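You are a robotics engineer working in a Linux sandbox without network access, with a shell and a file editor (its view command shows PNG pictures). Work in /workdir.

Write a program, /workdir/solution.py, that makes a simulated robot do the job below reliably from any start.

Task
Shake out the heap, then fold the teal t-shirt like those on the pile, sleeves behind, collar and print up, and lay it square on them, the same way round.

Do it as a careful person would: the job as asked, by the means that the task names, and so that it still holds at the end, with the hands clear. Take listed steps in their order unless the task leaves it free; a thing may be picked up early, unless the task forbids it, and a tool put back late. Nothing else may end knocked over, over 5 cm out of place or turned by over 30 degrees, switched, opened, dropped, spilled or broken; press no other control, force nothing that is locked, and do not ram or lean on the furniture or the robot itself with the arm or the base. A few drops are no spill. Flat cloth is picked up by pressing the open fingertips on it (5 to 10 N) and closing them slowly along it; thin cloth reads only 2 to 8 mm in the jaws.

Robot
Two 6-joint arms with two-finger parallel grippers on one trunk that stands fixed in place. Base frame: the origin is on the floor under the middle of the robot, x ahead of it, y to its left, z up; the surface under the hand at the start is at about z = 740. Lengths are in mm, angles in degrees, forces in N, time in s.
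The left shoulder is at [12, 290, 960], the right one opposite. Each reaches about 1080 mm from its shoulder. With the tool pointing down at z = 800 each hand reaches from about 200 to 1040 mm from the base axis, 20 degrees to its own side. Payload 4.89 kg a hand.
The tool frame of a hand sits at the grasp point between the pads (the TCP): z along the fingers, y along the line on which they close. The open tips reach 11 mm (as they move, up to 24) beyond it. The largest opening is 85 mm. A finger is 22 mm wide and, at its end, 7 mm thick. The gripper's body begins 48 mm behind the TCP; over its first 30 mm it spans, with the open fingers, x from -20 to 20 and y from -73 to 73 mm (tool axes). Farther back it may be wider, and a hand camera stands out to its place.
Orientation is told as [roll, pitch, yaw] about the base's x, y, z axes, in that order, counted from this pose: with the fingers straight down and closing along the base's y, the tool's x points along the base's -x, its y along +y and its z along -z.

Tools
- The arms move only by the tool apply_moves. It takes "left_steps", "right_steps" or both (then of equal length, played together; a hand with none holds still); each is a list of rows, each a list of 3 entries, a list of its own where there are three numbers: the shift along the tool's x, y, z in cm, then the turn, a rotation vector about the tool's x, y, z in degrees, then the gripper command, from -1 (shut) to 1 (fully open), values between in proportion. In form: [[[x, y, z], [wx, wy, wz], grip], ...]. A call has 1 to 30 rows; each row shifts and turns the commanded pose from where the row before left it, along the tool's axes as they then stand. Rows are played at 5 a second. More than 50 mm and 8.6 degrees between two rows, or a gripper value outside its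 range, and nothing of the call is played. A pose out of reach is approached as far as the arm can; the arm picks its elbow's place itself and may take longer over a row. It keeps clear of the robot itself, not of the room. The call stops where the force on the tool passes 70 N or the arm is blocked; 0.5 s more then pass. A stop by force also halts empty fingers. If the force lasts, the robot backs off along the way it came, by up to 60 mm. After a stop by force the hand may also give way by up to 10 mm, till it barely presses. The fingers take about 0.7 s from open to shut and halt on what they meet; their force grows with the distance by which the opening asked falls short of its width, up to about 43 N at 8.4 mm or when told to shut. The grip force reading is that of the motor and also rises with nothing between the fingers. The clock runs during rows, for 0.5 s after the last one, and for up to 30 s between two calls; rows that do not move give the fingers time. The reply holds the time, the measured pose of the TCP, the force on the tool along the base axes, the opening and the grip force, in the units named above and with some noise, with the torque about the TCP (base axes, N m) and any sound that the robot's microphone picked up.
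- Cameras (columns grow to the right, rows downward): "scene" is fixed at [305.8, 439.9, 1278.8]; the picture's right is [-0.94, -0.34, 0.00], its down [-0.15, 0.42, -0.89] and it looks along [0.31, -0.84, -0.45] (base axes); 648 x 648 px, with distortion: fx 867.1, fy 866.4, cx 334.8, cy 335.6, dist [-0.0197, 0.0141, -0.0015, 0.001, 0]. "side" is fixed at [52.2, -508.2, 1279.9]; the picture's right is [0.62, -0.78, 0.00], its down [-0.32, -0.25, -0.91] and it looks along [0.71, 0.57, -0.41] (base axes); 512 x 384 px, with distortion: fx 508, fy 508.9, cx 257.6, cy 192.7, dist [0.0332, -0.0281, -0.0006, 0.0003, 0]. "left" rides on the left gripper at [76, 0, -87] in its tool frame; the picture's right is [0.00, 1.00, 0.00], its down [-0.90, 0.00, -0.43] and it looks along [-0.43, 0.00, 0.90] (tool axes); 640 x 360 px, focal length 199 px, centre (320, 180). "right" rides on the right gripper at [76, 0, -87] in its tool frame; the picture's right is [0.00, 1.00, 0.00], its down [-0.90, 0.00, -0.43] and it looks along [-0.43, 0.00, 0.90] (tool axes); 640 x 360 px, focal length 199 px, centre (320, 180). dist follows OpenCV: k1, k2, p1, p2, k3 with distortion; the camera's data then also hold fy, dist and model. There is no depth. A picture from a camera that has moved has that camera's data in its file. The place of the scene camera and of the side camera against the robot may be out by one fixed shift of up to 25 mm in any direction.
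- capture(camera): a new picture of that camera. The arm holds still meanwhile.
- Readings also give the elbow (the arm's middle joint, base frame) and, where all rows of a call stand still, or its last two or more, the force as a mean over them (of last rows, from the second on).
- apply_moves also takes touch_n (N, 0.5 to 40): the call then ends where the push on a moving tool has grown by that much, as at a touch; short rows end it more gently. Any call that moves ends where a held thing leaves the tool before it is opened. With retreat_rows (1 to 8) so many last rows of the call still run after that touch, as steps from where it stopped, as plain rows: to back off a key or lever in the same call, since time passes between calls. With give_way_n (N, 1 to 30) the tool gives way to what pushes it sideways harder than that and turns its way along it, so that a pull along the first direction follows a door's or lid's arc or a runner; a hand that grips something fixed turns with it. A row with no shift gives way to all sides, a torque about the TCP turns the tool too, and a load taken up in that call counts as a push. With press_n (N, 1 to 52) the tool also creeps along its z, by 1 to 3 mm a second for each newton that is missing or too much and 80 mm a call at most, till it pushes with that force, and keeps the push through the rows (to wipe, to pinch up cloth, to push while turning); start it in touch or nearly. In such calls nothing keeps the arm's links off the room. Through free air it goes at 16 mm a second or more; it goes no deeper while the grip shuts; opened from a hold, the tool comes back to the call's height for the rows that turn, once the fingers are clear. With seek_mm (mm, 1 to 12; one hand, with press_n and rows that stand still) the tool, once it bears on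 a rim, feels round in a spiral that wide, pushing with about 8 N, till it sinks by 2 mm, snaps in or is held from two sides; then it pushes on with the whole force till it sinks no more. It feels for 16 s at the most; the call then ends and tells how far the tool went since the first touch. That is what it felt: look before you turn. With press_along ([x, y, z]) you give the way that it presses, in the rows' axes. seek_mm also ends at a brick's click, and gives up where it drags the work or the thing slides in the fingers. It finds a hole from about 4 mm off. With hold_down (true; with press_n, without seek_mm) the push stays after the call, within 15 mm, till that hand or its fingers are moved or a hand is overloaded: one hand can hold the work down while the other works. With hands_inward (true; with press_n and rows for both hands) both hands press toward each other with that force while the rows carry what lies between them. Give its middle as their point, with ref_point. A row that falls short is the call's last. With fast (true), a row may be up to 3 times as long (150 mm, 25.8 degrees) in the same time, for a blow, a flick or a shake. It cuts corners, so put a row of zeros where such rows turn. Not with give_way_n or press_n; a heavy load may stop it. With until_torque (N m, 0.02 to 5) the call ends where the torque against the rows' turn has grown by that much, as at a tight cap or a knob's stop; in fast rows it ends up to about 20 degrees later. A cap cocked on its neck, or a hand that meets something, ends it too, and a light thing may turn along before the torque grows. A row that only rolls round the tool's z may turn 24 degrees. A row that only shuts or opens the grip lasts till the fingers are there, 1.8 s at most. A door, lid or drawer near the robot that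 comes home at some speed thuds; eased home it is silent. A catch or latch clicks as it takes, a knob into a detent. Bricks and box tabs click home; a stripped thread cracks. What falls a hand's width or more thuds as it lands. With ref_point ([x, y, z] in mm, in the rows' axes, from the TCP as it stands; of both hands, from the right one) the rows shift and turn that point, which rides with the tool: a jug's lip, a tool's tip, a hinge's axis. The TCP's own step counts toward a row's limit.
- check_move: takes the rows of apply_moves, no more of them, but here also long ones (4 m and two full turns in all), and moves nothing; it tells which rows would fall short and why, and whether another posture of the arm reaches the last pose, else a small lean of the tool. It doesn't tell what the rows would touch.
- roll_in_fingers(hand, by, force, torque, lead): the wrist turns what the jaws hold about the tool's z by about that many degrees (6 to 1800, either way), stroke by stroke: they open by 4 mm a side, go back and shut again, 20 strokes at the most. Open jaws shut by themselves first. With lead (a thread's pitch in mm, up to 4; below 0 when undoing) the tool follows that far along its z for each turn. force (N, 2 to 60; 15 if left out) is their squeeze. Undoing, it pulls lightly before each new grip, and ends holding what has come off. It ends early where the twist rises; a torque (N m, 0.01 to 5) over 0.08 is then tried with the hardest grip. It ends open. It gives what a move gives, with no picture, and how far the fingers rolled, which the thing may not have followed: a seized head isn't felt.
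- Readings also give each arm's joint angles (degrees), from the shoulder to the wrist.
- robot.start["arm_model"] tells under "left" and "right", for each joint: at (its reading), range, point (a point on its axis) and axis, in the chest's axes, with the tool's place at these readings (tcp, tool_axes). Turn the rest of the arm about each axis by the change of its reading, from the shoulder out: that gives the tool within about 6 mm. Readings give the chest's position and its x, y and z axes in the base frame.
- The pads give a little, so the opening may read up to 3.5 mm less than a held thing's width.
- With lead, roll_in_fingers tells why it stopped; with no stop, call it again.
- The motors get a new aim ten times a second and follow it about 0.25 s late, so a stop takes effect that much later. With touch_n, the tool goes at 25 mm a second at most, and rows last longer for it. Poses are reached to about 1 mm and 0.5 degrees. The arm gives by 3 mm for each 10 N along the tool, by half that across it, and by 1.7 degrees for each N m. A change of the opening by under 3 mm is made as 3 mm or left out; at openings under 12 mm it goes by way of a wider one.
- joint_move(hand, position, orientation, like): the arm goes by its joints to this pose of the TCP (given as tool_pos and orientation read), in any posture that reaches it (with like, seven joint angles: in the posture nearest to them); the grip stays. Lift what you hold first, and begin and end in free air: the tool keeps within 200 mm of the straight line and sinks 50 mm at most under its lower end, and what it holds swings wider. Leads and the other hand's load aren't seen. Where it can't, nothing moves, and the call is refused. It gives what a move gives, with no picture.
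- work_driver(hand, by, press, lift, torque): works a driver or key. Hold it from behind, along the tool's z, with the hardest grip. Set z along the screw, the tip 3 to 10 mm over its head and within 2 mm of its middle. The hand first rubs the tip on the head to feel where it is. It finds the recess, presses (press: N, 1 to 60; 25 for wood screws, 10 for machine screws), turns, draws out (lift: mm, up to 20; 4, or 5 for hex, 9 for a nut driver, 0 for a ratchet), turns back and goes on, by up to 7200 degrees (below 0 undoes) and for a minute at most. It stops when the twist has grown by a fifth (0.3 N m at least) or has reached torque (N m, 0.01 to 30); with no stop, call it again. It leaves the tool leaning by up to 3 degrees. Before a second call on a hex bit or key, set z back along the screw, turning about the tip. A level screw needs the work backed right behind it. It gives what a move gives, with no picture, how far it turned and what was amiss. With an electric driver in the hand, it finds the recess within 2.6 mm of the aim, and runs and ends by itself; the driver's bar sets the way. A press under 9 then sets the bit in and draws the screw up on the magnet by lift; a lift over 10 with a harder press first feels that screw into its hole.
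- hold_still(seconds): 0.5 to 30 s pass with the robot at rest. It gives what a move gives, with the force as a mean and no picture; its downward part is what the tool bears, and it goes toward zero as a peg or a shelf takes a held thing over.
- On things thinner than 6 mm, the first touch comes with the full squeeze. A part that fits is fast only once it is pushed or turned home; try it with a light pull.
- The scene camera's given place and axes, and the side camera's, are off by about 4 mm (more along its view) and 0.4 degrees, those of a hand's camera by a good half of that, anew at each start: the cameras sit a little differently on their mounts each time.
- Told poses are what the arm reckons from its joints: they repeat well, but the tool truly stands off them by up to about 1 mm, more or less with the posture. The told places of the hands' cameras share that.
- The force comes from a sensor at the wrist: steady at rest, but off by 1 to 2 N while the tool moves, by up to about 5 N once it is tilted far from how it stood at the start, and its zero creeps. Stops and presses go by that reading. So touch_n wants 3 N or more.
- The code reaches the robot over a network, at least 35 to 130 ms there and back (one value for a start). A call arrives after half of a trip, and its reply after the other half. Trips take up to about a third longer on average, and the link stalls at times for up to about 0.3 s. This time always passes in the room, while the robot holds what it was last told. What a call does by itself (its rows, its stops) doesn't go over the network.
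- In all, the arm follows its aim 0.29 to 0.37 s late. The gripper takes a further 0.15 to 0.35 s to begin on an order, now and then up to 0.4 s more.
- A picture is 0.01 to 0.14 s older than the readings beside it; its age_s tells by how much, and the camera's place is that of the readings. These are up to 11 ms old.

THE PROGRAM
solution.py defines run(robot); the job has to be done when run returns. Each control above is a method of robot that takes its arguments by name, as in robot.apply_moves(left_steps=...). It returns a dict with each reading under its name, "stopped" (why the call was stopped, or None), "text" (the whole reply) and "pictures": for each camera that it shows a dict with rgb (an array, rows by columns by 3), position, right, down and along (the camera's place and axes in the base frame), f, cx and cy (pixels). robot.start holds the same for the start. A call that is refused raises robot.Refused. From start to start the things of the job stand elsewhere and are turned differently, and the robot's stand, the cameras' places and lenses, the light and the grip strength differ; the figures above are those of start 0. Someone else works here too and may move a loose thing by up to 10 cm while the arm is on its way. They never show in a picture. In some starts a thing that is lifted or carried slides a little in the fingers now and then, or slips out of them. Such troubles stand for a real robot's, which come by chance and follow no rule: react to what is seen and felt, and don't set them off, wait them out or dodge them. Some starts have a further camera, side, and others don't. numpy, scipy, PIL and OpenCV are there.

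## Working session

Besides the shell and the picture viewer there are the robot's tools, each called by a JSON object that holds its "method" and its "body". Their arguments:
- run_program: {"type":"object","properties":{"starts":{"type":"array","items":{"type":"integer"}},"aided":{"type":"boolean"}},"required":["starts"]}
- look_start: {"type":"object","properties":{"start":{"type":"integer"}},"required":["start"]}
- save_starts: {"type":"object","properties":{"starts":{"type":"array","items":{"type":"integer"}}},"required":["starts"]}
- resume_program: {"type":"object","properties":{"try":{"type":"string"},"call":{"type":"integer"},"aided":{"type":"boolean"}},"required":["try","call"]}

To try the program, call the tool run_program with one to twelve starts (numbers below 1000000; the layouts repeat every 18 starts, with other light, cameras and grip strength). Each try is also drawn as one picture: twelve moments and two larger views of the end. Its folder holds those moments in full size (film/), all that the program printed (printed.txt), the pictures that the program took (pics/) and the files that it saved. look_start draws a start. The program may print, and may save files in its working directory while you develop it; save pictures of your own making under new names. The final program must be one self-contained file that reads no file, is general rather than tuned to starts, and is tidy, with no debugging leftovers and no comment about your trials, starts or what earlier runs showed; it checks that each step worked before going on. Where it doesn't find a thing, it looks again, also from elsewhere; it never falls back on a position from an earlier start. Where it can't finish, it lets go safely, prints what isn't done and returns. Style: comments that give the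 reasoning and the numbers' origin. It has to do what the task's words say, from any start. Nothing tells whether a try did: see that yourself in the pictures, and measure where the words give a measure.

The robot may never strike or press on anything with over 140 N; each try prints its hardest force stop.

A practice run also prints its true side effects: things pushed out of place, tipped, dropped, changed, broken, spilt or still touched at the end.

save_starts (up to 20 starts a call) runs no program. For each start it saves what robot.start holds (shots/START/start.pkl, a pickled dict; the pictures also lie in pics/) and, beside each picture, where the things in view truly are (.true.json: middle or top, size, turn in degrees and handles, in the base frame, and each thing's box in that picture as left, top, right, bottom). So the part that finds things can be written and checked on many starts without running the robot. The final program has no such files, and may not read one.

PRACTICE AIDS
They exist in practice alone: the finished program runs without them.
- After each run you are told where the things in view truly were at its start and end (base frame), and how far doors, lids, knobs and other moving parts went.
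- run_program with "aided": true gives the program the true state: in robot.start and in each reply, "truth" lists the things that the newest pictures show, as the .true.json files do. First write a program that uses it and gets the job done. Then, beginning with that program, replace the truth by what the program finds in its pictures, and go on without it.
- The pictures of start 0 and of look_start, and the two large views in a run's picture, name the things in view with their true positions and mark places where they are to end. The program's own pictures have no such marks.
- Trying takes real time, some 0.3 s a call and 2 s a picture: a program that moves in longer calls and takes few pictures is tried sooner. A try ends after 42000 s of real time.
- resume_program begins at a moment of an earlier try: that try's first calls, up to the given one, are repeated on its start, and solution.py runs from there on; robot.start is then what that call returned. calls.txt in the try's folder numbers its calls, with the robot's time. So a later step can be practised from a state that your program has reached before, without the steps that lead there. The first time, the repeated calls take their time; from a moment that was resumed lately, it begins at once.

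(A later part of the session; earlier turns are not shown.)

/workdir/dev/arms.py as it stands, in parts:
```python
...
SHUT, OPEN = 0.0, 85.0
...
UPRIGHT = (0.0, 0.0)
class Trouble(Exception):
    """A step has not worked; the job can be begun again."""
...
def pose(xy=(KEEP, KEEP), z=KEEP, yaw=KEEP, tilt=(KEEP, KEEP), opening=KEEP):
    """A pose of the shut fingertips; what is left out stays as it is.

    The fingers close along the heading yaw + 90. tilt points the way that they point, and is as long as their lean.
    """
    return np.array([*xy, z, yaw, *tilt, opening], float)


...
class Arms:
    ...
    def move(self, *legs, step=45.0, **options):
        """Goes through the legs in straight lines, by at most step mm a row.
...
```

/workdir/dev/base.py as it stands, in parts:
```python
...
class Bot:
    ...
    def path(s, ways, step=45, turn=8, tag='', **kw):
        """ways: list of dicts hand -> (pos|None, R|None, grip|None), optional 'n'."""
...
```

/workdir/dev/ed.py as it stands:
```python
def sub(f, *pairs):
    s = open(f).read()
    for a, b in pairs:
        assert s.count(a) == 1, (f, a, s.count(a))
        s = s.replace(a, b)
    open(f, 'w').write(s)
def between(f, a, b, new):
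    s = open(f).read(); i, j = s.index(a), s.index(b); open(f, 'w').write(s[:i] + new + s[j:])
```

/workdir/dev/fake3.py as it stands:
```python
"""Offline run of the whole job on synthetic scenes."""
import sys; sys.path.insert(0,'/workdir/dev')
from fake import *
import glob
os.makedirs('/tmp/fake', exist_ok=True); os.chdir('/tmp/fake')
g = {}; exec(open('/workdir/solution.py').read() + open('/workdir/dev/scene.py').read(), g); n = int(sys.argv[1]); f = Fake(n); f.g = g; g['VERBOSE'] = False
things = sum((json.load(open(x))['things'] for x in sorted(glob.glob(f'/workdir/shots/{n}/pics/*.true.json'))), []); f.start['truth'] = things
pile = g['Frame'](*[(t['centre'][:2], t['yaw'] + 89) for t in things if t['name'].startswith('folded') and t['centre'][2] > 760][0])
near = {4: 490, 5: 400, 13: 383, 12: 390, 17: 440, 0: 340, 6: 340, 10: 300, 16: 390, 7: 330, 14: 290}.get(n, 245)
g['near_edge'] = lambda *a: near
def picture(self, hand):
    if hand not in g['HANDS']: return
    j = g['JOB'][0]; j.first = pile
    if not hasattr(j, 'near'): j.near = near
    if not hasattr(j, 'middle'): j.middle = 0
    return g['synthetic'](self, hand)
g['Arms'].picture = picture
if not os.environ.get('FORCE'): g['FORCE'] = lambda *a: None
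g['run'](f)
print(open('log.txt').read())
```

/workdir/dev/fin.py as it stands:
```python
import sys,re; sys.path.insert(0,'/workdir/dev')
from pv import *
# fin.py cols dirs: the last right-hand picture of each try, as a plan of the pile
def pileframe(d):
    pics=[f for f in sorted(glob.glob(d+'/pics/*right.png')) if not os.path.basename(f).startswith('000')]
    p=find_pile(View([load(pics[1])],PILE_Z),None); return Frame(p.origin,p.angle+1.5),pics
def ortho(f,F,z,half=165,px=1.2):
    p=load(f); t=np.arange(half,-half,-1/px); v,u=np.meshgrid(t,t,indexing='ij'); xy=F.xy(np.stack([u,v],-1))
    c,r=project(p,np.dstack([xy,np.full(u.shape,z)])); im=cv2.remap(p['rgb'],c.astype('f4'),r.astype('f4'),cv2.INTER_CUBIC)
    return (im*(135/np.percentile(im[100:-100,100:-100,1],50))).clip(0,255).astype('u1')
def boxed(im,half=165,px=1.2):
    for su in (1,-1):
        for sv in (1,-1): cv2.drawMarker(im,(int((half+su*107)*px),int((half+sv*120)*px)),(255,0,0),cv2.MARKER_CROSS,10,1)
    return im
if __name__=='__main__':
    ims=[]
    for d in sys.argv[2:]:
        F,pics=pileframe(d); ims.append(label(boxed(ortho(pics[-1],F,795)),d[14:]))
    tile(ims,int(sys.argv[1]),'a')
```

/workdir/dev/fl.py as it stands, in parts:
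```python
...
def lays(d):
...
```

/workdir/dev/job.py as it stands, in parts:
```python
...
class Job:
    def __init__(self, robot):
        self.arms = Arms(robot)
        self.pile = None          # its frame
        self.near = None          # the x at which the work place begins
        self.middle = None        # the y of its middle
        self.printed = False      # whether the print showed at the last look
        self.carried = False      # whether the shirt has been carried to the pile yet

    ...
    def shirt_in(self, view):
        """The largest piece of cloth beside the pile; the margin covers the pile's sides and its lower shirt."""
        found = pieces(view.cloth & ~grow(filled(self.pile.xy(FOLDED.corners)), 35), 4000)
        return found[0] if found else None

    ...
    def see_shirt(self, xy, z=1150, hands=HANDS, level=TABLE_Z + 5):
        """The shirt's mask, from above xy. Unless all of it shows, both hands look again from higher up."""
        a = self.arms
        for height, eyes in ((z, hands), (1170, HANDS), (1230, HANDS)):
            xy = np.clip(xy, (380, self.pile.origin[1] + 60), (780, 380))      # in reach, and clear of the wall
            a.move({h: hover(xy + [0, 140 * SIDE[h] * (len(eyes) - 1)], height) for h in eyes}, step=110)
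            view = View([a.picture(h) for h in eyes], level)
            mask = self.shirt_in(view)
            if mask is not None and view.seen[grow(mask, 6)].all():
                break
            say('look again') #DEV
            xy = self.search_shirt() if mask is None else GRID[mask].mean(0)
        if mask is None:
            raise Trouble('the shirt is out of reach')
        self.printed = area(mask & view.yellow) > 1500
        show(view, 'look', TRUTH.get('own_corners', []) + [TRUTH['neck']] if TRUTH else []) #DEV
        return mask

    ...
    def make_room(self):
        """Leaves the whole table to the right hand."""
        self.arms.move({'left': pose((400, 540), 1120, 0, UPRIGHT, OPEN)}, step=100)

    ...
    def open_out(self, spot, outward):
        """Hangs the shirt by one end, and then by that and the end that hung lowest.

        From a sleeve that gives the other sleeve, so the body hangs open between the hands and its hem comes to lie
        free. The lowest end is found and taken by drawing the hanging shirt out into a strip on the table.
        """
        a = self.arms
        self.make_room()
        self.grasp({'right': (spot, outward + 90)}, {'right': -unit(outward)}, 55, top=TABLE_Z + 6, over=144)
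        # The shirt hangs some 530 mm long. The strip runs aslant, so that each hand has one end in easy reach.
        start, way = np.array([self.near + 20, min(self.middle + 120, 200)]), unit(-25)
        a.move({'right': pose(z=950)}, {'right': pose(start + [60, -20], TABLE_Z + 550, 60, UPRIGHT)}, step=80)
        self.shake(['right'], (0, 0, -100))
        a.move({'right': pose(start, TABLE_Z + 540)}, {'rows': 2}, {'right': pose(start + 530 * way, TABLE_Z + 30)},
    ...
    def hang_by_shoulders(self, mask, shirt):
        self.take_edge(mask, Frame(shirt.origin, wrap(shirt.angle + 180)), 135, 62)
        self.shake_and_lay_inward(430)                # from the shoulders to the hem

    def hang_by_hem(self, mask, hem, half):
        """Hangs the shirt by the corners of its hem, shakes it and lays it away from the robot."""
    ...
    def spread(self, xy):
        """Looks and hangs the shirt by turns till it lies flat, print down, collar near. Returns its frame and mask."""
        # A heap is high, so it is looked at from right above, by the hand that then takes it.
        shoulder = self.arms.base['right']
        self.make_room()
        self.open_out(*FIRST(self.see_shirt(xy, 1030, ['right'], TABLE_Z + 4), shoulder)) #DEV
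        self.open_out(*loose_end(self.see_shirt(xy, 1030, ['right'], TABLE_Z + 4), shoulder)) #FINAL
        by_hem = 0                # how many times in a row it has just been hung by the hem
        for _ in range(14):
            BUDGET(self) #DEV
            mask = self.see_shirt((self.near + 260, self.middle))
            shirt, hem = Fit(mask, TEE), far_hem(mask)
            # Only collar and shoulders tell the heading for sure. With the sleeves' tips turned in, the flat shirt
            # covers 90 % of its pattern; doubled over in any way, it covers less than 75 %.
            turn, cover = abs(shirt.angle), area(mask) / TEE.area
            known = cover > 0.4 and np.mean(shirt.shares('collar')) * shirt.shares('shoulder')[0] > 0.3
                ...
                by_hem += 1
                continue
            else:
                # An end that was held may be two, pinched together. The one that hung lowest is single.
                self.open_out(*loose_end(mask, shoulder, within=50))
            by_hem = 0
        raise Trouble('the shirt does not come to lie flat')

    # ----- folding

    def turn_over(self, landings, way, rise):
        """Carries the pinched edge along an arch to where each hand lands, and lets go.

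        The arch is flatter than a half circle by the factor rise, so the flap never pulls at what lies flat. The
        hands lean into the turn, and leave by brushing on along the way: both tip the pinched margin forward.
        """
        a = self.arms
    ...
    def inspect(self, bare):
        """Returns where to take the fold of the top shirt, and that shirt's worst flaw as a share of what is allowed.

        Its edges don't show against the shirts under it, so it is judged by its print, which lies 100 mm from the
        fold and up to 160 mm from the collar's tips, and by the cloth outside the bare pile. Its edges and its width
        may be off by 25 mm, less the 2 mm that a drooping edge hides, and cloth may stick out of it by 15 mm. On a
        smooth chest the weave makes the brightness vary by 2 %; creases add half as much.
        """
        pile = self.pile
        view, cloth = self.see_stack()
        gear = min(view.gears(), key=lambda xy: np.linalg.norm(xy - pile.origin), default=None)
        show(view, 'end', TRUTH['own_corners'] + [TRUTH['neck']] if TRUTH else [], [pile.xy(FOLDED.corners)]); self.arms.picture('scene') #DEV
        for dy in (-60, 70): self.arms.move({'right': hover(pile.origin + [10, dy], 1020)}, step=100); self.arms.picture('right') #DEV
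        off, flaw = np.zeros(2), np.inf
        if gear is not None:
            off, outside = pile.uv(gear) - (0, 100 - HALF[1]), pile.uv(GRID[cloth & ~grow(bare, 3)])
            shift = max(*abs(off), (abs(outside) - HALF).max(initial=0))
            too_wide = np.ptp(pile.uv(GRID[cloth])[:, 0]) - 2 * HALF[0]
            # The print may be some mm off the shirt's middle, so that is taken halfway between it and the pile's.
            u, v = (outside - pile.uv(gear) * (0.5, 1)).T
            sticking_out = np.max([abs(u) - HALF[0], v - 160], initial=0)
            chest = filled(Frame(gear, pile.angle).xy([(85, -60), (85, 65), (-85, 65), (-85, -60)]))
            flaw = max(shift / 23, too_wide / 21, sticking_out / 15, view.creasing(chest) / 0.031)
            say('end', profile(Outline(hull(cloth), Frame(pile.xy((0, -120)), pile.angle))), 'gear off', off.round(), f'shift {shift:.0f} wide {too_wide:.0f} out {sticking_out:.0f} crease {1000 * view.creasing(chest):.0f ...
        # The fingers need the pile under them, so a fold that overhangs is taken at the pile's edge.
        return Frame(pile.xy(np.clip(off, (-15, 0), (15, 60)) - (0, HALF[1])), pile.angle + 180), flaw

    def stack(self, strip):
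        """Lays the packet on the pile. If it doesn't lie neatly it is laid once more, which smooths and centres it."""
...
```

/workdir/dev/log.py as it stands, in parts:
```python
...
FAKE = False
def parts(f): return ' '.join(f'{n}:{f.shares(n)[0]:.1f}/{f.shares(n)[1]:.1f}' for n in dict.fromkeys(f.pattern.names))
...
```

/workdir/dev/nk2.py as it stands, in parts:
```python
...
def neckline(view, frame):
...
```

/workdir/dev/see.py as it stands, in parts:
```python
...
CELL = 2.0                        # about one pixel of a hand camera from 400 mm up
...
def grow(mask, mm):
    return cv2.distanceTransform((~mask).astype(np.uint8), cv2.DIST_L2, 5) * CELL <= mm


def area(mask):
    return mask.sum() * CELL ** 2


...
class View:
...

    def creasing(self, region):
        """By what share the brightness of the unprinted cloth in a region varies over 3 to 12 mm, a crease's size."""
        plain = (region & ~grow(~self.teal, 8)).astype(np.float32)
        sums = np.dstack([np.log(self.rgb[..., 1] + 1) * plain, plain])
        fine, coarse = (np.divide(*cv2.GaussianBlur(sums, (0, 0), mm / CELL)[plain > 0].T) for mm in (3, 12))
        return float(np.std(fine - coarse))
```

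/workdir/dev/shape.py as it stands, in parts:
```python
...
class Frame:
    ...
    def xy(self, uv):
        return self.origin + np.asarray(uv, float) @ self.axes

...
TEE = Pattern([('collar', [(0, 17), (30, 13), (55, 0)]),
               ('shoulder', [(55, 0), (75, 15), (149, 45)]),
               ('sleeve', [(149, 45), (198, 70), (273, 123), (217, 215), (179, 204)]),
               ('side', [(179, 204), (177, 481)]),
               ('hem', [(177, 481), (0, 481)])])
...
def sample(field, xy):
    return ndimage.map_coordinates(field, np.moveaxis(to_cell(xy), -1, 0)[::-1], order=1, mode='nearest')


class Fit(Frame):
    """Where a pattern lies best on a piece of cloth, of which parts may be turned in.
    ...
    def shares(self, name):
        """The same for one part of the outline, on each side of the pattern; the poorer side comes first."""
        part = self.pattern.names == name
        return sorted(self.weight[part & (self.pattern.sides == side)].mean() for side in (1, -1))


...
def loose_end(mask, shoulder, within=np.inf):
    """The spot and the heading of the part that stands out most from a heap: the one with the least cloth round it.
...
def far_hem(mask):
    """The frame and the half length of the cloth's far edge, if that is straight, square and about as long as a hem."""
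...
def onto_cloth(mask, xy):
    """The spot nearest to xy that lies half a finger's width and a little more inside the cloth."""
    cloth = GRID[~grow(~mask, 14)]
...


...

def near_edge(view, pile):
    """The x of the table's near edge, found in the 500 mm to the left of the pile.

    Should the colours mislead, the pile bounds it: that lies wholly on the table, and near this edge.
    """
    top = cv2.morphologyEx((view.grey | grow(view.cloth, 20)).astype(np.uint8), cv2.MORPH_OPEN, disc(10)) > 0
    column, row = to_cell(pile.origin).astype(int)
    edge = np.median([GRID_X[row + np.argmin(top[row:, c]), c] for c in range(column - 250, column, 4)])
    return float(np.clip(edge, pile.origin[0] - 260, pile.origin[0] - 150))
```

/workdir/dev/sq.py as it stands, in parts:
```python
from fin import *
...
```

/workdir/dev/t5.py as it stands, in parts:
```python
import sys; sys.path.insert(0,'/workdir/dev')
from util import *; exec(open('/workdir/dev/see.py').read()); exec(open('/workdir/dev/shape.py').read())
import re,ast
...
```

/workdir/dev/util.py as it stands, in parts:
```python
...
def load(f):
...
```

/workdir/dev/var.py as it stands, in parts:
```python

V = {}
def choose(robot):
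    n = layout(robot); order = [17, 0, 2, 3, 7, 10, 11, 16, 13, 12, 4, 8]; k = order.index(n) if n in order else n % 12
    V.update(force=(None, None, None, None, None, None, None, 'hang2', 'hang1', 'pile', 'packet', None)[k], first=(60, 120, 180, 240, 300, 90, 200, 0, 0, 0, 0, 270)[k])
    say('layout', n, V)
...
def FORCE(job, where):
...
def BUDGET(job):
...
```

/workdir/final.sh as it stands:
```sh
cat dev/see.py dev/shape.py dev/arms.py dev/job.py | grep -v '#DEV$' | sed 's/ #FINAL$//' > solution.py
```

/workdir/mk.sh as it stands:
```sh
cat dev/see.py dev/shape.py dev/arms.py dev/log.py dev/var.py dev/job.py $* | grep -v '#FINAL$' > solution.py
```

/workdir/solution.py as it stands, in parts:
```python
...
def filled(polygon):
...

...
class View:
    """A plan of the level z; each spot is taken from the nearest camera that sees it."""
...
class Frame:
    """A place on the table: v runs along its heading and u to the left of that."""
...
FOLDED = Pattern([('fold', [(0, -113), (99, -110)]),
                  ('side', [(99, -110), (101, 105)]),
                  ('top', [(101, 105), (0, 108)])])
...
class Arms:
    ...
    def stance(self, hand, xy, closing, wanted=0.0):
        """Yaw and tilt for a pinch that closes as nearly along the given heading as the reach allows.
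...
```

View /workdir/view/a.png

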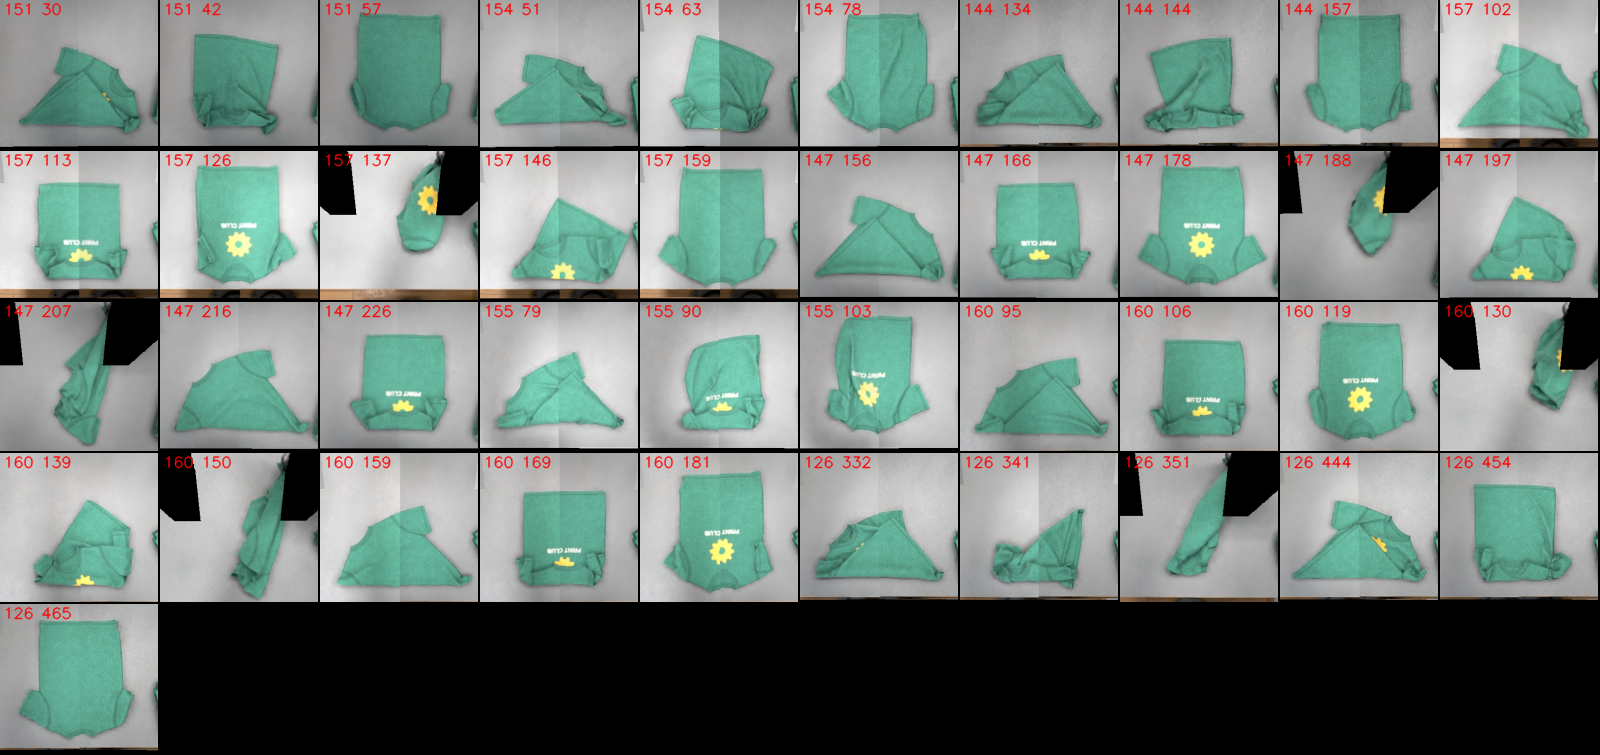

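```bash
cd /workdir/dev; cp job.py bak4/job_030.py; cp see.py bak4/see_030.py; cp shape.py bak4/shape_030.py; python3 - <<'E'
from ed import *
s=open('see.py').read(); i=s.index('    def creasing(')
open('see.py','w').write(s[:i]+'''    def shading(self, region, fine, coarse):
        """By what share each spot of a region is brighter than those round it, in details of fine to coarse mm."""
        weight, field = region.astype(np.float32), np.zeros(region.shape)
        sums = np.dstack([np.log(self.rgb[..., 1] + 1) * weight, weight])
        spot, around = (np.divide(*cv2.GaussianBlur(sums, (0, 0), mm / CELL)[region].T) for mm in (fine, coarse))
        field[region] = spot - around
        return field

    def creasing(self, region):
        """By what share the brightness of the unprinted cloth in a region varies over 3 to 12 mm, a crease's size."""
        plain = region & ~grow(~self.teal, 8)
        return float(np.std(self.shading(plain, 3, 12)[plain]))

''')
sub('shape.py',("def near_edge(view, pile):",'''def neckline(view, pile):
    """The u of the top shirt's collar. Its seam is a thin dark curve that dips by 33 mm over a width of 100."""
    shade = view.shading(~grow(~view.teal, 4), 1.5, 6)
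    u = np.arange(-50, 51, 4.0)
    places = np.mgrid[-60:61:2, 30:100:2].reshape(2, -1).T
    seams = sample(shade, pile.xy(places[:, None] + np.stack([u, 33 * (u / 50) ** 2], -1)))
    # The seam is some 5 % darker than the cloth beside it, and a deep shadow must not count for more.
    return places[np.argmin(np.clip(seams, -0.05, 0.05).sum(1)), 0]


def near_edge(view, pile):'''))
sub('job.py',
("        self.printed = False      # whether the print showed at the last look\n","        self.print_seen = 0.0     # how many mm2 of the print showed at the last look\n"),
("self.printed = area(mask & view.yellow) > 1500","self.print_seen = area(mask & view.yellow)"),
("""        From a sleeve that gives the other sleeve, so the body hangs open between the hands and its hem comes to lie
        free. The lowest end is found and taken by drawing the hanging shirt out into a strip on the table.
""","""        From a sleeve that gives the other sleeve or a corner of the hem. The body hangs open between the hands, and
        its hem or its shoulders come to lie free. The lowest end is found and taken by drawing the hanging shirt out
        into a strip on the table.
"""),
("""        may be off by 25 mm, less the 2 mm that a drooping edge hides, and cloth may stick out of it by 15 mm. On a
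        smooth chest the weave makes the brightness vary by 2 %; creases add half as much.
""","""        may be off by 25 mm, less the 2 mm that a drooping edge hides, its collar by as much, and cloth may stick out
        of it by 15 mm. On a smooth chest the brightness varies by 2 to 3.5 %, by the light; on a creased one by over 4.
"""),
("""            flaw = max(shift / 23, too_wide / 21, sticking_out / 15, view.creasing(chest) / 0.031)
""","""            flaw = max(shift / 23, too_wide / 21, sticking_out / 15, abs(neckline(view, pile)) / 25,
                       view.creasing(chest) / 0.04)
"""),
("crease {1000 * view.creasing(chest):.0f} flaw","collar {neckline(view, pile)} crease {1000 * view.creasing(chest):.0f} flaw"),
)
between('job.py',"        by_hem = 0                #","    # ----- folding",'''        last = before_last = None         # what it has just been hung by
        for _ in range(14):
            BUDGET(self) #DEV
            mask = self.see_shirt((self.near + 260, self.middle))
            shirt, hem = Fit(mask, TEE), far_hem(mask)
            # Only collar and shoulders tell the heading for sure. With the sleeves' tips turned in, the flat shirt
            # covers 90 % of its pattern. Doubled over, it covers less than 75 % and may hide nearly all its print.
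            turn, cover = abs(shirt.angle), area(mask) / TEE.area
            known = cover > 0.4 and np.mean(shirt.shares('collar')) * shirt.shares('shoulder')[0] > 0.3
            collar_far, single = known and turn > 115, known and cover > 0.75
            flat = known and cover > 0.86 and shirt.shares('hem')[0] > 0.4 and shirt.spill < 0.05
            print_up = self.print_seen > (1500 if single else 40)
            say('free', np.round(shirt.origin), round(shirt.angle), f'cover {cover:.2f} spill {shirt.spill:.2f}', parts(shirt), 'print', self.print_seen, 'known', known, 'hem', hem and (round(hem[0].angle), round(hem[1])), 'last', last) #DEV
            if flat and last == 'hem' and turn < 20 and not print_up:
                return shirt, mask
            hem_in_vain, before_last = last == before_last == 'hem', last
            if collar_far and (print_up or last == 'sleeve'):
                self.hang_by_shoulders(mask, shirt)
                last = 'shoulders'
            elif collar_far or single and (print_up or turn > 45 or hem_in_vain):
                # Hanging it by the far edge would end with the print up, or doesn't help. It is opened out anew
                # from the sleeve that belongs in the right hand.
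                s = 1 if print_up else -1
                self.open_out(onto_cloth(mask, shirt.xy((s * 255, 135))), shirt.angle + s * 60)
                last = 'sleeve'
            elif hem and not hem_in_vain:
                self.hang_by_hem(mask, *hem)
                last = 'hem'
            else:
                # An end that was held may be two, pinched together. The one that hung lowest is single.
                self.open_out(*loose_end(mask, shoulder, within=50))
                last = 'end'
        raise Trouble('the shirt does not come to lie flat')

''')
sub('job.py',("""        self.arms.move({'left': pose((400, 540), 1120, 0, UPRIGHT, OPEN)}, step=100)""","""        self.arms.move({'left': pose((400, max(540, self.middle + 450)), 1120, 0, UPRIGHT, OPEN)}, step=100)"""))
E
tail -c 300 see.py; cd ..; python3 dev/sq.py 5 1.0 runs/030_start167:6:62 runs/030_start179:6:50; grep -c . runs/030_start167/calls.txt; sed -n 25,60p runs/030_start167/calls.txt | cut -c1-200
```

```text
= spot - around
        return field

    def creasing(self, region):
        """By what share the brightness of the unprinted cloth in a region varies over 3 to 12 mm, a crease's size."""
        plain = region & ~grow(~self.teal, 8)
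        return float(np.std(self.shading(plain, 3, 12)[plain]))

564
25 44.1 s capture
26 46.5 s apply_moves
27 50.2 s apply_moves
28 53.7 s apply_moves
29 55.7 s apply_moves
30 57.6 s apply_moves
31 61.7 s apply_moves
32 63.9 s apply_moves
33 66.9 s apply_moves
34 69.3 s apply_moves
35 69.4 s capture
36 69.5 s capture
37 72.9 s apply_moves
38 77.0 s apply_moves
39 80.7 s apply_moves
40 83.4 s apply_moves
41 85.3 s apply_moves
42 88.9 s apply_moves
43 90.2 s apply_moves
44 92.3 s apply_moves
45 93.9 s apply_moves
46 94.0 s capture
47 94.1 s capture
48 95.9 s apply_moves
49 98.4 s apply_moves
50 102.1 s apply_moves
51 105.0 s apply_moves
52 106.9 s apply_moves
53 111.0 s apply_moves
54 112.5 s apply_moves
55 112.6 s capture
56 114.8 s apply_moves
57 119.1 s apply_moves
58 122.4 s apply_moves
59 124.8 s apply_moves
60 129.0 s apply_moves
```

View /workdir/view/a.png

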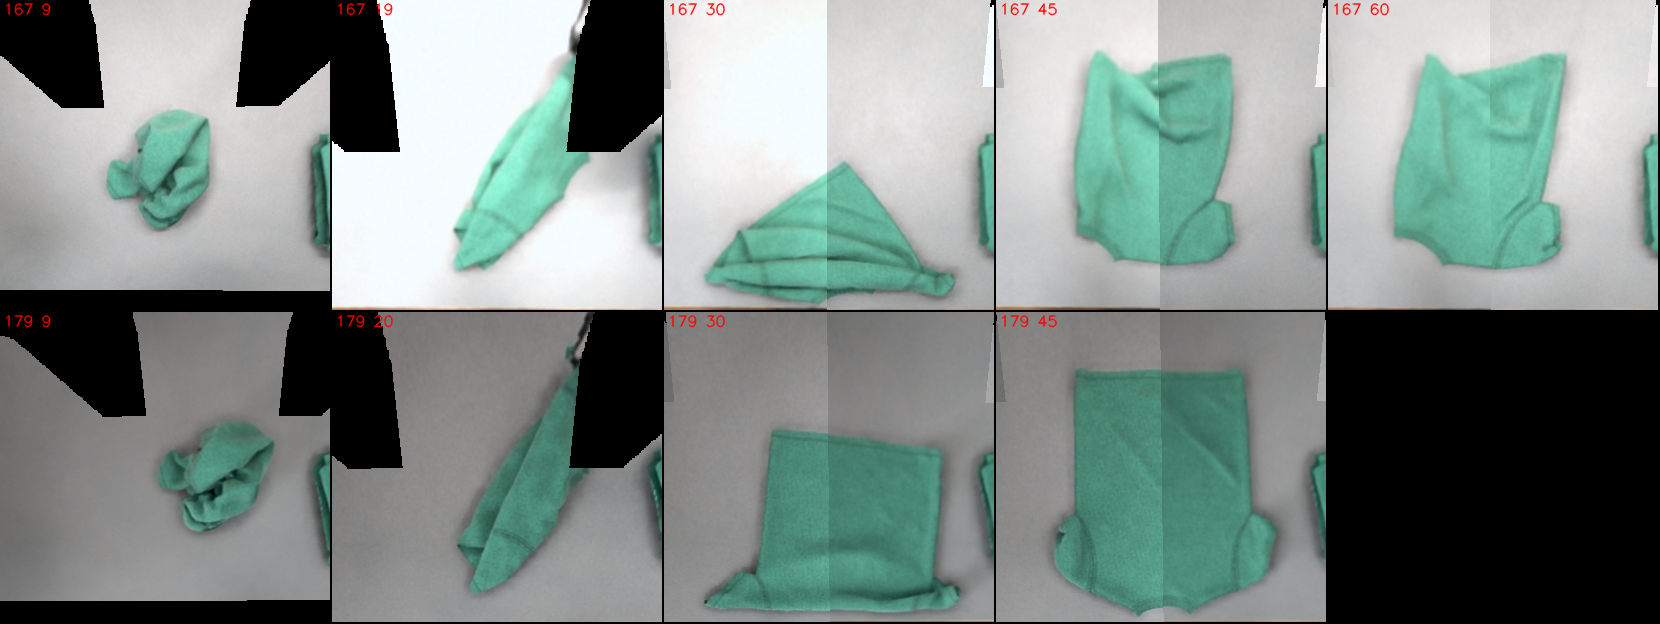

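```bash
cd /workdir/dev; python3 - <<'E'
from ed import *
sub('job.py',
("""            if flat and last == 'hem' and turn < 20 and not print_up:
""","""            if flat and FORCE(self, 'class'): print_up = True #DEV
            if flat and last == 'hem' and turn < 20 and not print_up:
                if V.get('stop'): raise SystemError('flat') #DEV
"""))
sub('var.py',("force=(None, None, None, None, None, None, None, 'hang2', 'hang1', 'pile', 'packet', None)[k], first=(60, 120, 180, 240, 300, 90, 200, 0, 0, 0, 0, 270)[k])",
"stop=not FAKE, force=(None, None, None, None, None, None, None, 'hang2', 'hang1', 'class', 'class', 'class')[k], first=(60, 120, 180, 240, 300, 90, 200, 0, 0, 0, 0, 0)[k])"),
("order = [17, 0, 2, 3, 7, 10, 11, 16, 13, 12, 4, 8]","order = [17, 0, 2, 3, 7, 10, 11, 16, 13, 1, 4, 8]"),
("> 8000","> 9000"))
E
cd ..; sh mk.sh; cat > dev/dry.py <<'E'
import sys; sys.path.insert(0,'/workdir/dev')
from fl import pileframe, lays, load, glob, os
import pickle, importlib.util, numpy as np
os.system('sh final.sh; cp solution.py /tmp/sol.py; sh mk.sh')
sp=importlib.util.spec_from_file_location('sol','/tmp/sol.py'); S=importlib.util.module_from_spec(sp); sp.loader.exec_module(S)
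class R: start=pickle.load(open(sorted(glob.glob('shots/*/start.pkl'))[0],'rb'))
for d in sys.argv[1:]:
    F,L=lays(d); j=S.Job(R); j.pile=S.Frame(F.origin,F.angle)
    for n,f,v,c,bare,_ in L:
        j.look_at_pile=lambda *a: load(f); print(d[5:],n,'flaw %.2f'%j.inspect(bare)[1])
    j.middle=max(F.xy(S.FOLDED.corners)[:,1].max()+300,0); j.near=400
    fs=[f for f in sorted(glob.glob(d+'/pics/*.png')) if 12<=int(os.path.basename(f)[:3]) and 'scene' not in f]
    looks=[(a,b) for a,b in zip(fs,fs[1:]) if 'left' in a and 'right' in b and 1240<load(a)['position'][2]<1290]
    if len(looks)<6: continue
    cur=['']
    def see(xy,z=0,*a):
        if z: return S.filled([(500,0),(600,0),(600,100),(500,100)])
        p=looks.pop(0); v=S.View([load(f) for f in p],745); m=j.shirt_in(v); j.print_seen=S.area(m&v.yellow); cur[0]=os.path.basename(p[0])[:3]; return m
    def oo(spot,out):
        y,t=j.arms.stance('right',spot,out+90); print(f'[{cur[0]} open {spot.astype(int)} yaw {y:.0f} lean {np.hypot(*t):.0f}]',end=' ')
    j.see_shirt=see; j.make_room=lambda:0; j.open_out=oo; j.hang_by_hem=lambda *a:print(f'[{cur[0]} hem]',end=' '); j.hang_by_shoulders=lambda *a:print(f'[{cur[0]} shoulders]',end=' ')
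    while looks:
        try: j.spread(0); print(cur[0],'FLAT'); del looks[:2]
        except (S.Trouble,IndexError): print('trouble')
E
python3 dev/dry.py runs/030_*
```

```text
030_start162 103 flaw 0.57
030_start163 102 flaw 0.88
030_start163 115 flaw 1.69
030_start163 339 flaw 0.71
[ open [584  84] yaw 45 lean 0] [031 hem] 046 FLAT
[046 open [584  84] yaw 45 lean 0] [091 open [614 111] yaw -36 lean 0] [156 open [619 290] yaw 30 lean 0] [176 shoulders] [186 open [678 356] yaw 35 lean 21] [205 open [414 402] yaw -5 lean 0] [216 hem] [228 open [542 364] yaw 59 lean 3] [250 open [643 174] yaw -6 lean 0] [269 shoulders] [279 hem] 291 FLAT
[291 open [584  84] yaw 45 lean 0] [328 open [621 100] yaw -33 lean 0] trouble
030_start165 102 flaw 0.53
030_start167 158 flaw 1.13
030_start167 168 flaw 0.84
030_start167 622 flaw 1.12
[ open [584  84] yaw 45 lean 0] [030 hem] [045 hem] [060 open [881   0] yaw -35 lean 9] [081 shoulders] [092 hem] 105 FLAT
[105 open [584  84] yaw 45 lean 0] [147 open [645  41] yaw -36 lean 0] [208 open [750 113] yaw -1 lean 0] [227 open [734 192] yaw 20 lean 3] [246 open [744 226] yaw 76 lean 9] [256 hem] [267 open [520 306] yaw 62 lean 0] [286 open [742 154] yaw 23 lean 0] [304 open [744 214] yaw 74 lean 6] [314 hem] [326 open [552 298] yaw 61 lean 0] [344 open [625 245] yaw 58 lean 0] [362 open [668 114] yaw -5 lean 0] [380 open [462 372] yaw -17 lean 0] [389 hem] trouble
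[389 open [584  84] yaw 45 lean 0] [401 open [558 330] yaw 61 lean 0] [442 shoulders] [451 hem] [463 open [536 360] yaw 61 lean 3] [481 open [689 235] yaw 39 lean 3] [498 open [730 230] yaw 76 lean 9] [508 hem] [519 open [562 324] yaw 61 lean 0] [537 open [644 118] yaw 4 lean 0] [555 shoulders] [564 hem] 575 FLAT
[575 open [584  84] yaw 45 lean 0] [612 open [635  22] yaw -36 lean 0] trouble
030_start168 101 flaw 0.64
030_start171 101 flaw 0.88
030_start172 101 flaw 0.90
030_start172 113 flaw 0.53
030_start173 102 flaw 0.53
030_start174 102 flaw 0.88
030_start175 102 flaw 0.64
030_start178 102 flaw 0.58
030_start179 103 flaw 0.87
030_start179 114 flaw 0.89
030_start179 306 flaw 1.27
030_start179 315 flaw 0.98
030_start179 652 flaw 1.06
030_start179 661 flaw 0.82
[ open [584  84] yaw 45 lean 0] [030 hem] 045 FLAT
[045 open [584  84] yaw 45 lean 0] [091 open [676  45] yaw -36 lean 0] [156 open [732 126] yaw 2 lean 0] [175 open [786 236] yaw 78 lean 21] [185 hem] [197 open [600 348] yaw 58 lean 9] [216 open [707 123] yaw -5 lean 0] [235 shoulders] [245 hem] 257 FLAT
[257 open [584  84] yaw 45 lean 0] [295 open [680 208] yaw 38 lean 0] [354 open [549 319] yaw 82 lean 0] [372 open [594 -26] yaw 120 lean 0] [390 open [822 232] yaw 73 lean 27] [399 hem] [411 open [592 342] yaw 60 lean 6] [429 open [765 225] yaw 35 lean 12] [447 open [784 212] yaw 75 lean 15] [456 hem] [468 open [584 366] yaw 60 lean 9] [485 open [786 183] yaw 28 lean 9] [503 open [786 220] yaw 76 lean 18] [513 hem] [524 open [572 312] yaw 59 lean 0] trouble
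[524 open [584  84] yaw 45 lean 0] [542 open [792 121] yaw 14 lean 3] [567 open [792 212] yaw 75 lean 18] [585 shoulders] [594 hem] 606 FLAT
[606 open [584  84] yaw 45 lean 0] [642 open [686 195] yaw 39 lean 0] trouble
```

```bash
cd /workdir; sed -i 's/shirt.xy((s \* 255, 135))), shirt.angle + s \* 60)/shirt.xy((s * 255, 135))), shirt.angle + s * 80)/' dev/job.py; grep -n "255, 135" dev/job.py; sh mk.sh; python3 -c "import ast;ast.parse(open('solution.py').read())"; python3 dev/fake3.py 3 2>&1 | grep -v "^  \[" | head -20
```

```text
291:                self.open_out(onto_cloth(mask, shirt.xy((s * 255, 135))), shirt.angle + s * 80)
EXC SystemError('flat')
layout 3 {'stop': True, 'force': None, 'first': 240}
near 365
pile [ 457. -426.] -17.9 0.98 truth None None middle 2
strip length 478.95260439980046
free [276.  37.] -9 cover 0.78 spill 0.00 collar:0.0/0.0 shoulder:0.0/0.0 sleeve:0.5/0.5 side:1.0/1.0 hem:1.0/1.0 print 0.0 known False hem (-9, 176) last None
free [387.   2.] 0 cover 1.00 spill 0.00 collar:1.0/1.0 shoulder:1.0/1.0 sleeve:0.9/0.9 side:1.0/1.0 hem:1.0/1.0 print 0.0 known True hem (0, 176) last hem
Traceback (most recent call last):
  File "<string>", line 582, in g
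  File "<string>", line 1142, in run
  File "<string>", line 1129, in do
  File "<string>", line 890, in spread
SystemError: flat
```

{"method": "run_program", "body": {"starts": [197,180,182,183,187,190,191,196,193,181,184,188], "aided": true}}

```text
start 197: the program ran to its end; ended at 199 s after 96 calls; force stops 0; side effects: none; picture: runs/031_start197/film.png
truly, at the start (base frame, mm): teal t-shirt middle [731.0, 17.0, 775.0], its own corners (two of the hem, then the upper outer ends) [[744.0, -47.0, 741.0], [707.0, 13.0, 741.0], [761.0, 119.0, 741.0], [773.0, 34.0, 741.0]], the middle of its top edge [755.0, 29.0, 816.0], 17% lying open; folded teal t-shirt middle [666.0, -290.0, 771.0], turned -82.0 degrees; folded teal t-shirt middle [678.0, -279.0, 750.0], turned -85.0 degrees
truly, at the end (base frame, mm): teal t-shirt middle [688.0, 130.0, 745.0], its own corners (two of the hem, then the upper outer ends) [[925.0, 272.0, 745.0], [929.0, -25.0, 744.0], [573.0, -34.0, 741.0], [543.0, 297.0, 758.0]], the middle of its top edge [474.0, 141.0, 743.0], 88% lying open
EXC SystemError('flat')

start 180: the program ran to its end; ended at 131 s after 66 calls; force stops 0; side effects: none; picture: runs/031_start180/film.png
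truly, at the start (base frame, mm): teal t-shirt middle [637.0, -92.0, 775.0], its own corners (two of the hem, then the upper outer ends) [[684.0, -138.0, 741.0], [620.0, -110.0, 741.0], [603.0, 9.0, 741.0], [662.0, -54.0, 741.0]], the middle of its top edge [651.0, -69.0, 816.0], 17% lying open; folded teal t-shirt middle [505.0, -430.0, 771.0], turned -80.0 degrees; folded teal t-shirt middle [517.0, -418.0, 750.0], turned -83.0 degrees
truly, at the end (base frame, mm): teal t-shirt middle [618.0, -14.0, 745.0], its own corners (two of the hem, then the upper outer ends) [[868.0, 140.0, 742.0], [850.0, -151.0, 746.0], [473.0, -132.0, 765.0], [508.0, 163.0, 741.0]], the middle of its top edge [400.0, -24.0, 742.0], 89% lying open
Mishap: the shirt has not come apart.
EXC SystemError('flat')

start 182: the program ran to its end; ended at 341 s after 158 calls; force stops 0; side effects: none; picture: runs/031_start182/film.png
truly, at the start (base frame, mm): teal t-shirt middle [544.0, -23.0, 775.0], its own corners (two of the hem, then the upper outer ends) [[576.0, -80.0, 741.0], [523.0, -34.0, 741.0], [541.0, 84.0, 741.0], [579.0, 7.0, 741.0]], the middle of its top edge [564.0, -4.0, 816.0], 17% lying open; folded teal t-shirt middle [474.0, -446.0, 771.0], turned -76.0 degrees; folded teal t-shirt middle [484.0, -433.0, 750.0], turned -79.0 degrees
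truly, at the end (base frame, mm): teal t-shirt middle [623.0, -2.0, 745.0], its own corners (two of the hem, then the upper outer ends) [[872.0, 145.0, 742.0], [860.0, -145.0, 742.0], [521.0, -148.0, 741.0], [556.0, 187.0, 746.0]], the middle of its top edge [404.0, 5.0, 742.0], 88% lying open
EXC SystemError('flat')

start 183: the program ran to its end; ended at 321 s after 141 calls; force stops 0; side effects: none; picture: runs/031_start183/film.png
truly, at the start (base frame, mm): teal t-shirt middle [527.0, -72.0, 775.0], its own corners (two of the hem, then the upper outer ends) [[565.0, -124.0, 741.0], [507.0, -86.0, 741.0], [512.0, 34.0, 741.0], [558.0, -39.0, 741.0]], the middle of its top edge [544.0, -51.0, 816.0], 17% lying open; folded teal t-shirt middle [457.0, -426.0, 771.0], turned -107.0 degrees; folded teal t-shirt middle [467.0, -426.0, 750.0], turned -110.0 degrees
truly, at the end (base frame, mm): teal t-shirt middle [613.0, -6.0, 744.0], its own corners (two of the hem, then the upper outer ends) [[863.0, 154.0, 744.0], [869.0, -153.0, 742.0], [507.0, -260.0, 744.0], [509.0, 156.0, 741.0]], the middle of its top edge [395.0, -9.0, 742.0], 93% lying open
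EXC SystemError('flat')

start 187: the program ran to its end; ended at 238 s after 108 calls; force stops 0; side effects: none; picture: runs/031_start187/film.png
truly, at the start (base frame, mm): teal t-shirt middle [509.0, 85.0, 775.0], its own corners (two of the hem, then the upper outer ends) [[530.0, 23.0, 741.0], [486.0, 77.0, 741.0], [524.0, 190.0, 741.0], [548.0, 107.0, 741.0]], the middle of its top edge [531.0, 100.0, 816.0], 17% lying open; folded teal t-shirt middle [525.0, -284.0, 771.0], turned -105.0 degrees; folded teal t-shirt middle [535.0, -285.0, 750.0], turned -108.0 degrees
truly, at the end (base frame, mm): teal t-shirt middle [618.0, 141.0, 744.0], its own corners (two of the hem, then the upper outer ends) [[850.0, 273.0, 742.0], [860.0, 12.0, 742.0], [484.0, 5.0, 753.0], [485.0, 303.0, 743.0]], the middle of its top edge [404.0, 132.0, 742.0], 89% lying open
EXC SystemError('flat')

start 190: the program ran to its end; ended at 88 s after 45 calls; force stops 0; side effects: none; picture: runs/031_start190/film.png
truly, at the start (base frame, mm): teal t-shirt middle [584.0, 129.0, 775.0], its own corners (two of the hem, then the upper outer ends) [[629.0, 81.0, 741.0], [567.0, 112.0, 741.0], [556.0, 231.0, 741.0], [611.0, 166.0, 741.0]], the middle of its top edge [599.0, 152.0, 816.0], 17% lying open; folded teal t-shirt middle [500.0, -312.0, 771.0], turned -87.0 degrees; folded teal t-shirt middle [510.0, -305.0, 750.0], turned -89.0 degrees
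truly, at the end (base frame, mm): teal t-shirt middle [618.0, 89.0, 745.0], its own corners (two of the hem, then the upper outer ends) [[858.0, 216.0, 741.0], [859.0, -70.0, 750.0], [482.0, -91.0, 741.0], [498.0, 327.0, 746.0]], the middle of its top edge [404.0, 94.0, 742.0], 91% lying open
EXC SystemError('flat')

start 191: the program ran to its end; ended at 238 s after 111 calls; force stops 0; side effects: none; picture: runs/031_start191/film.png
truly, at the start (base frame, mm): teal t-shirt middle [569.0, -56.0, 775.0], its own corners (two of the hem, then the upper outer ends) [[600.0, -113.0, 741.0], [547.0, -67.0, 741.0], [566.0, 51.0, 741.0], [604.0, -27.0, 741.0]], the middle of its top edge [589.0, -37.0, 816.0], 17% lying open; folded teal t-shirt middle [478.0, -449.0, 771.0], turned -84.0 degrees; folded teal t-shirt middle [490.0, -440.0, 750.0], turned -86.0 degrees
truly, at the end (base frame, mm): teal t-shirt middle [627.0, 7.0, 744.0], its own corners (two of the hem, then the upper outer ends) [[879.0, 166.0, 742.0], [875.0, -155.0, 751.0], [516.0, -153.0, 741.0], [525.0, 155.0, 741.0]], the middle of its top edge [406.0, 15.0, 742.0], 92% lying open
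EXC SystemError('flat')

start 196: the program ran to its end; ended at 145 s after 75 calls; force stops 0; side effects: none; picture: runs/031_start196/film.png
truly, at the start (base frame, mm): teal t-shirt middle [605.0, 70.0, 775.0], its own corners (two of the hem, then the upper outer ends) [[610.0, 5.0, 741.0], [580.0, 68.0, 741.0], [646.0, 168.0, 741.0], [649.0, 82.0, 741.0]], the middle of its top edge [630.0, 79.0, 816.0], 17% lying open; folded teal t-shirt middle [565.0, -291.0, 771.0], turned -60.0 degrees; folded teal t-shirt middle [571.0, -283.0, 750.0], turned -63.0 degrees
truly, at the end (base frame, mm): teal t-shirt middle [632.0, 168.0, 745.0], its own corners (two of the hem, then the upper outer ends) [[854.0, 312.0, 742.0], [873.0, -4.0, 742.0], [521.0, 8.0, 741.0], [570.0, 328.0, 741.0]], the middle of its top edge [412.0, 183.0, 742.0], 90% lying open
Mishap: the cloth has left the fingers.
EXC SystemError('flat')

start 193: the program ran to its end; ended at 239 s after 114 calls; force stops 0; side effects: none; picture: runs/031_start193/film.png
truly, at the start (base frame, mm): teal t-shirt middle [658.0, 4.0, 775.0], its own corners (two of the hem, then the upper outer ends) [[688.0, -54.0, 741.0], [636.0, -7.0, 741.0], [657.0, 110.0, 741.0], [693.0, 32.0, 741.0]], the middle of its top edge [678.0, 23.0, 816.0], 17% lying open; folded teal t-shirt middle [570.0, -289.0, 771.0], turned -74.0 degrees; folded teal t-shirt middle [579.0, -276.0, 750.0], turned -77.0 degrees
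truly, at the end (base frame, mm): teal t-shirt middle [641.0, 126.0, 744.0], its own corners (two of the hem, then the upper outer ends) [[881.0, 284.0, 742.0], [900.0, -31.0, 752.0], [539.0, -30.0, 741.0], [509.0, 378.0, 747.0]], the middle of its top edge [424.0, 118.0, 742.0], 94% lying open
Mishap: the cloth has left the fingers.
EXC SystemError('flat')

start 181: the program ran to its end; ended at 234 s after 107 calls; force stops 0; side effects: none; picture: runs/031_start181/film.png
truly, at the start (base frame, mm): teal t-shirt middle [505.0, 48.0, 775.0], its own corners (two of the hem, then the upper outer ends) [[516.0, -16.0, 741.0], [481.0, 44.0, 741.0], [536.0, 150.0, 741.0], [547.0, 64.0, 741.0]], the middle of its top edge [529.0, 60.0, 816.0], 17% lying open; folded teal t-shirt middle [428.0, -237.0, 771.0], turned -68.0 degrees; folded teal t-shirt middle [437.0, -226.0, 750.0], turned -71.0 degrees; spiral vase middle [968.0, 615.0, 797.0], turned 90.0 degrees; spiral vase middle [983.0, 520.0, 775.0], turned 90.0 degrees
truly, at the end (base frame, mm): teal t-shirt middle [615.0, 198.0, 744.0], its own corners (two of the hem, then the upper outer ends) [[867.0, 344.0, 749.0], [853.0, 46.0, 742.0], [512.0, -47.0, 741.0], [493.0, 450.0, 749.0]], the middle of its top edge [398.0, 195.0, 742.0], 92% lying open
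EXC SystemError('flat')

start 184: the program ran to its end; ended at 234 s after 107 calls; force stops 0; side effects: none; picture: runs/031_start184/film.png
truly, at the start (base frame, mm): teal t-shirt middle [745.0, -224.0, 775.0], its own corners (two of the hem, then the upper outer ends) [[771.0, -284.0, 741.0], [723.0, -233.0, 741.0], [753.0, -118.0, 741.0], [783.0, -199.0, 741.0]], the middle of its top edge [766.0, -207.0, 816.0], 17% lying open; folded teal t-shirt middle [664.0, -522.0, 771.0], turned -80.0 degrees; folded teal t-shirt middle [675.0, -510.0, 750.0], turned -82.0 degrees
truly, at the end (base frame, mm): teal t-shirt middle [739.0, -4.0, 745.0], its own corners (two of the hem, then the upper outer ends) [[993.0, 166.0, 742.0], [984.0, -166.0, 750.0], [647.0, -196.0, 741.0], [664.0, 214.0, 747.0]], the middle of its top edge [518.0, -2.0, 742.0], 91% lying open
EXC SystemError('flat')

start 188: the program ran to its end; ended at 324 s after 155 calls; force stops 0; side effects: none; picture: runs/031_start188/film.png
truly, at the start (base frame, mm): teal t-shirt middle [428.0, 117.0, 775.0], its own corners (two of the hem, then the upper outer ends) [[425.0, 52.0, 741.0], [403.0, 119.0, 741.0], [481.0, 210.0, 741.0], [473.0, 124.0, 741.0]], the middle of its top edge [454.0, 123.0, 816.0], 17% lying open; folded teal t-shirt middle [438.0, -255.0, 771.0], turned -112.0 degrees; folded teal t-shirt middle [448.0, -252.0, 750.0], turned -114.0 degrees; spiral vase middle [983.0, 520.0, 775.0], turned 90.0 degrees; spiral vase middle [968.0, 615.0, 797.0], turned 90.0 degrees
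truly, at the end (base frame, mm): teal t-shirt middle [618.0, 173.0, 744.0], its own corners (two of the hem, then the upper outer ends) [[869.0, 315.0, 741.0], [874.0, 13.0, 742.0], [495.0, -44.0, 742.0], [486.0, 419.0, 756.0]], the middle of its top edge [401.0, 170.0, 743.0], 94% lying open
EXC SystemError('flat')
```

```bash
cd /workdir; for d in runs/031_*; do echo -n "$d: "; grep -h "^free\|TROUBLE\|SHORT\|EMPTY" $d/log.txt | sed 's/^free.* last //' | tr '\n' ' '; echo; done; python3 dev/sq.py 10 0.48 runs/031_start182 runs/031_start183 runs/031_start188 runs/031_start181:45:999 runs/031_start187:110:999
```

```text
runs/031_start180: TROUBLE the shirt has not come apart None shoulders hem 
runs/031_start181: None hem sleeve end sleeve shoulders hem 
runs/031_start182: None end end end sleeve end sleeve shoulders hem hem 
runs/031_start183: None end end hem sleeve end sleeve shoulders hem 
runs/031_start184: None hem sleeve end sleeve shoulders hem 
runs/031_start187: None shoulders hem end shoulders end shoulders hem 
runs/031_start188: None hem sleeve end sleeve shoulders hem hem end shoulders hem 
runs/031_start190: None shoulders hem 
runs/031_start191: EMPTY None end shoulders end end shoulders hem 
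runs/031_start193: None TROUBLE the cloth has left the fingers None end sleeve shoulders hem 
runs/031_start196: None TROUBLE the cloth has left the fingers EMPTY None hem 
runs/031_start197: None end end sleeve shoulders hem 
```

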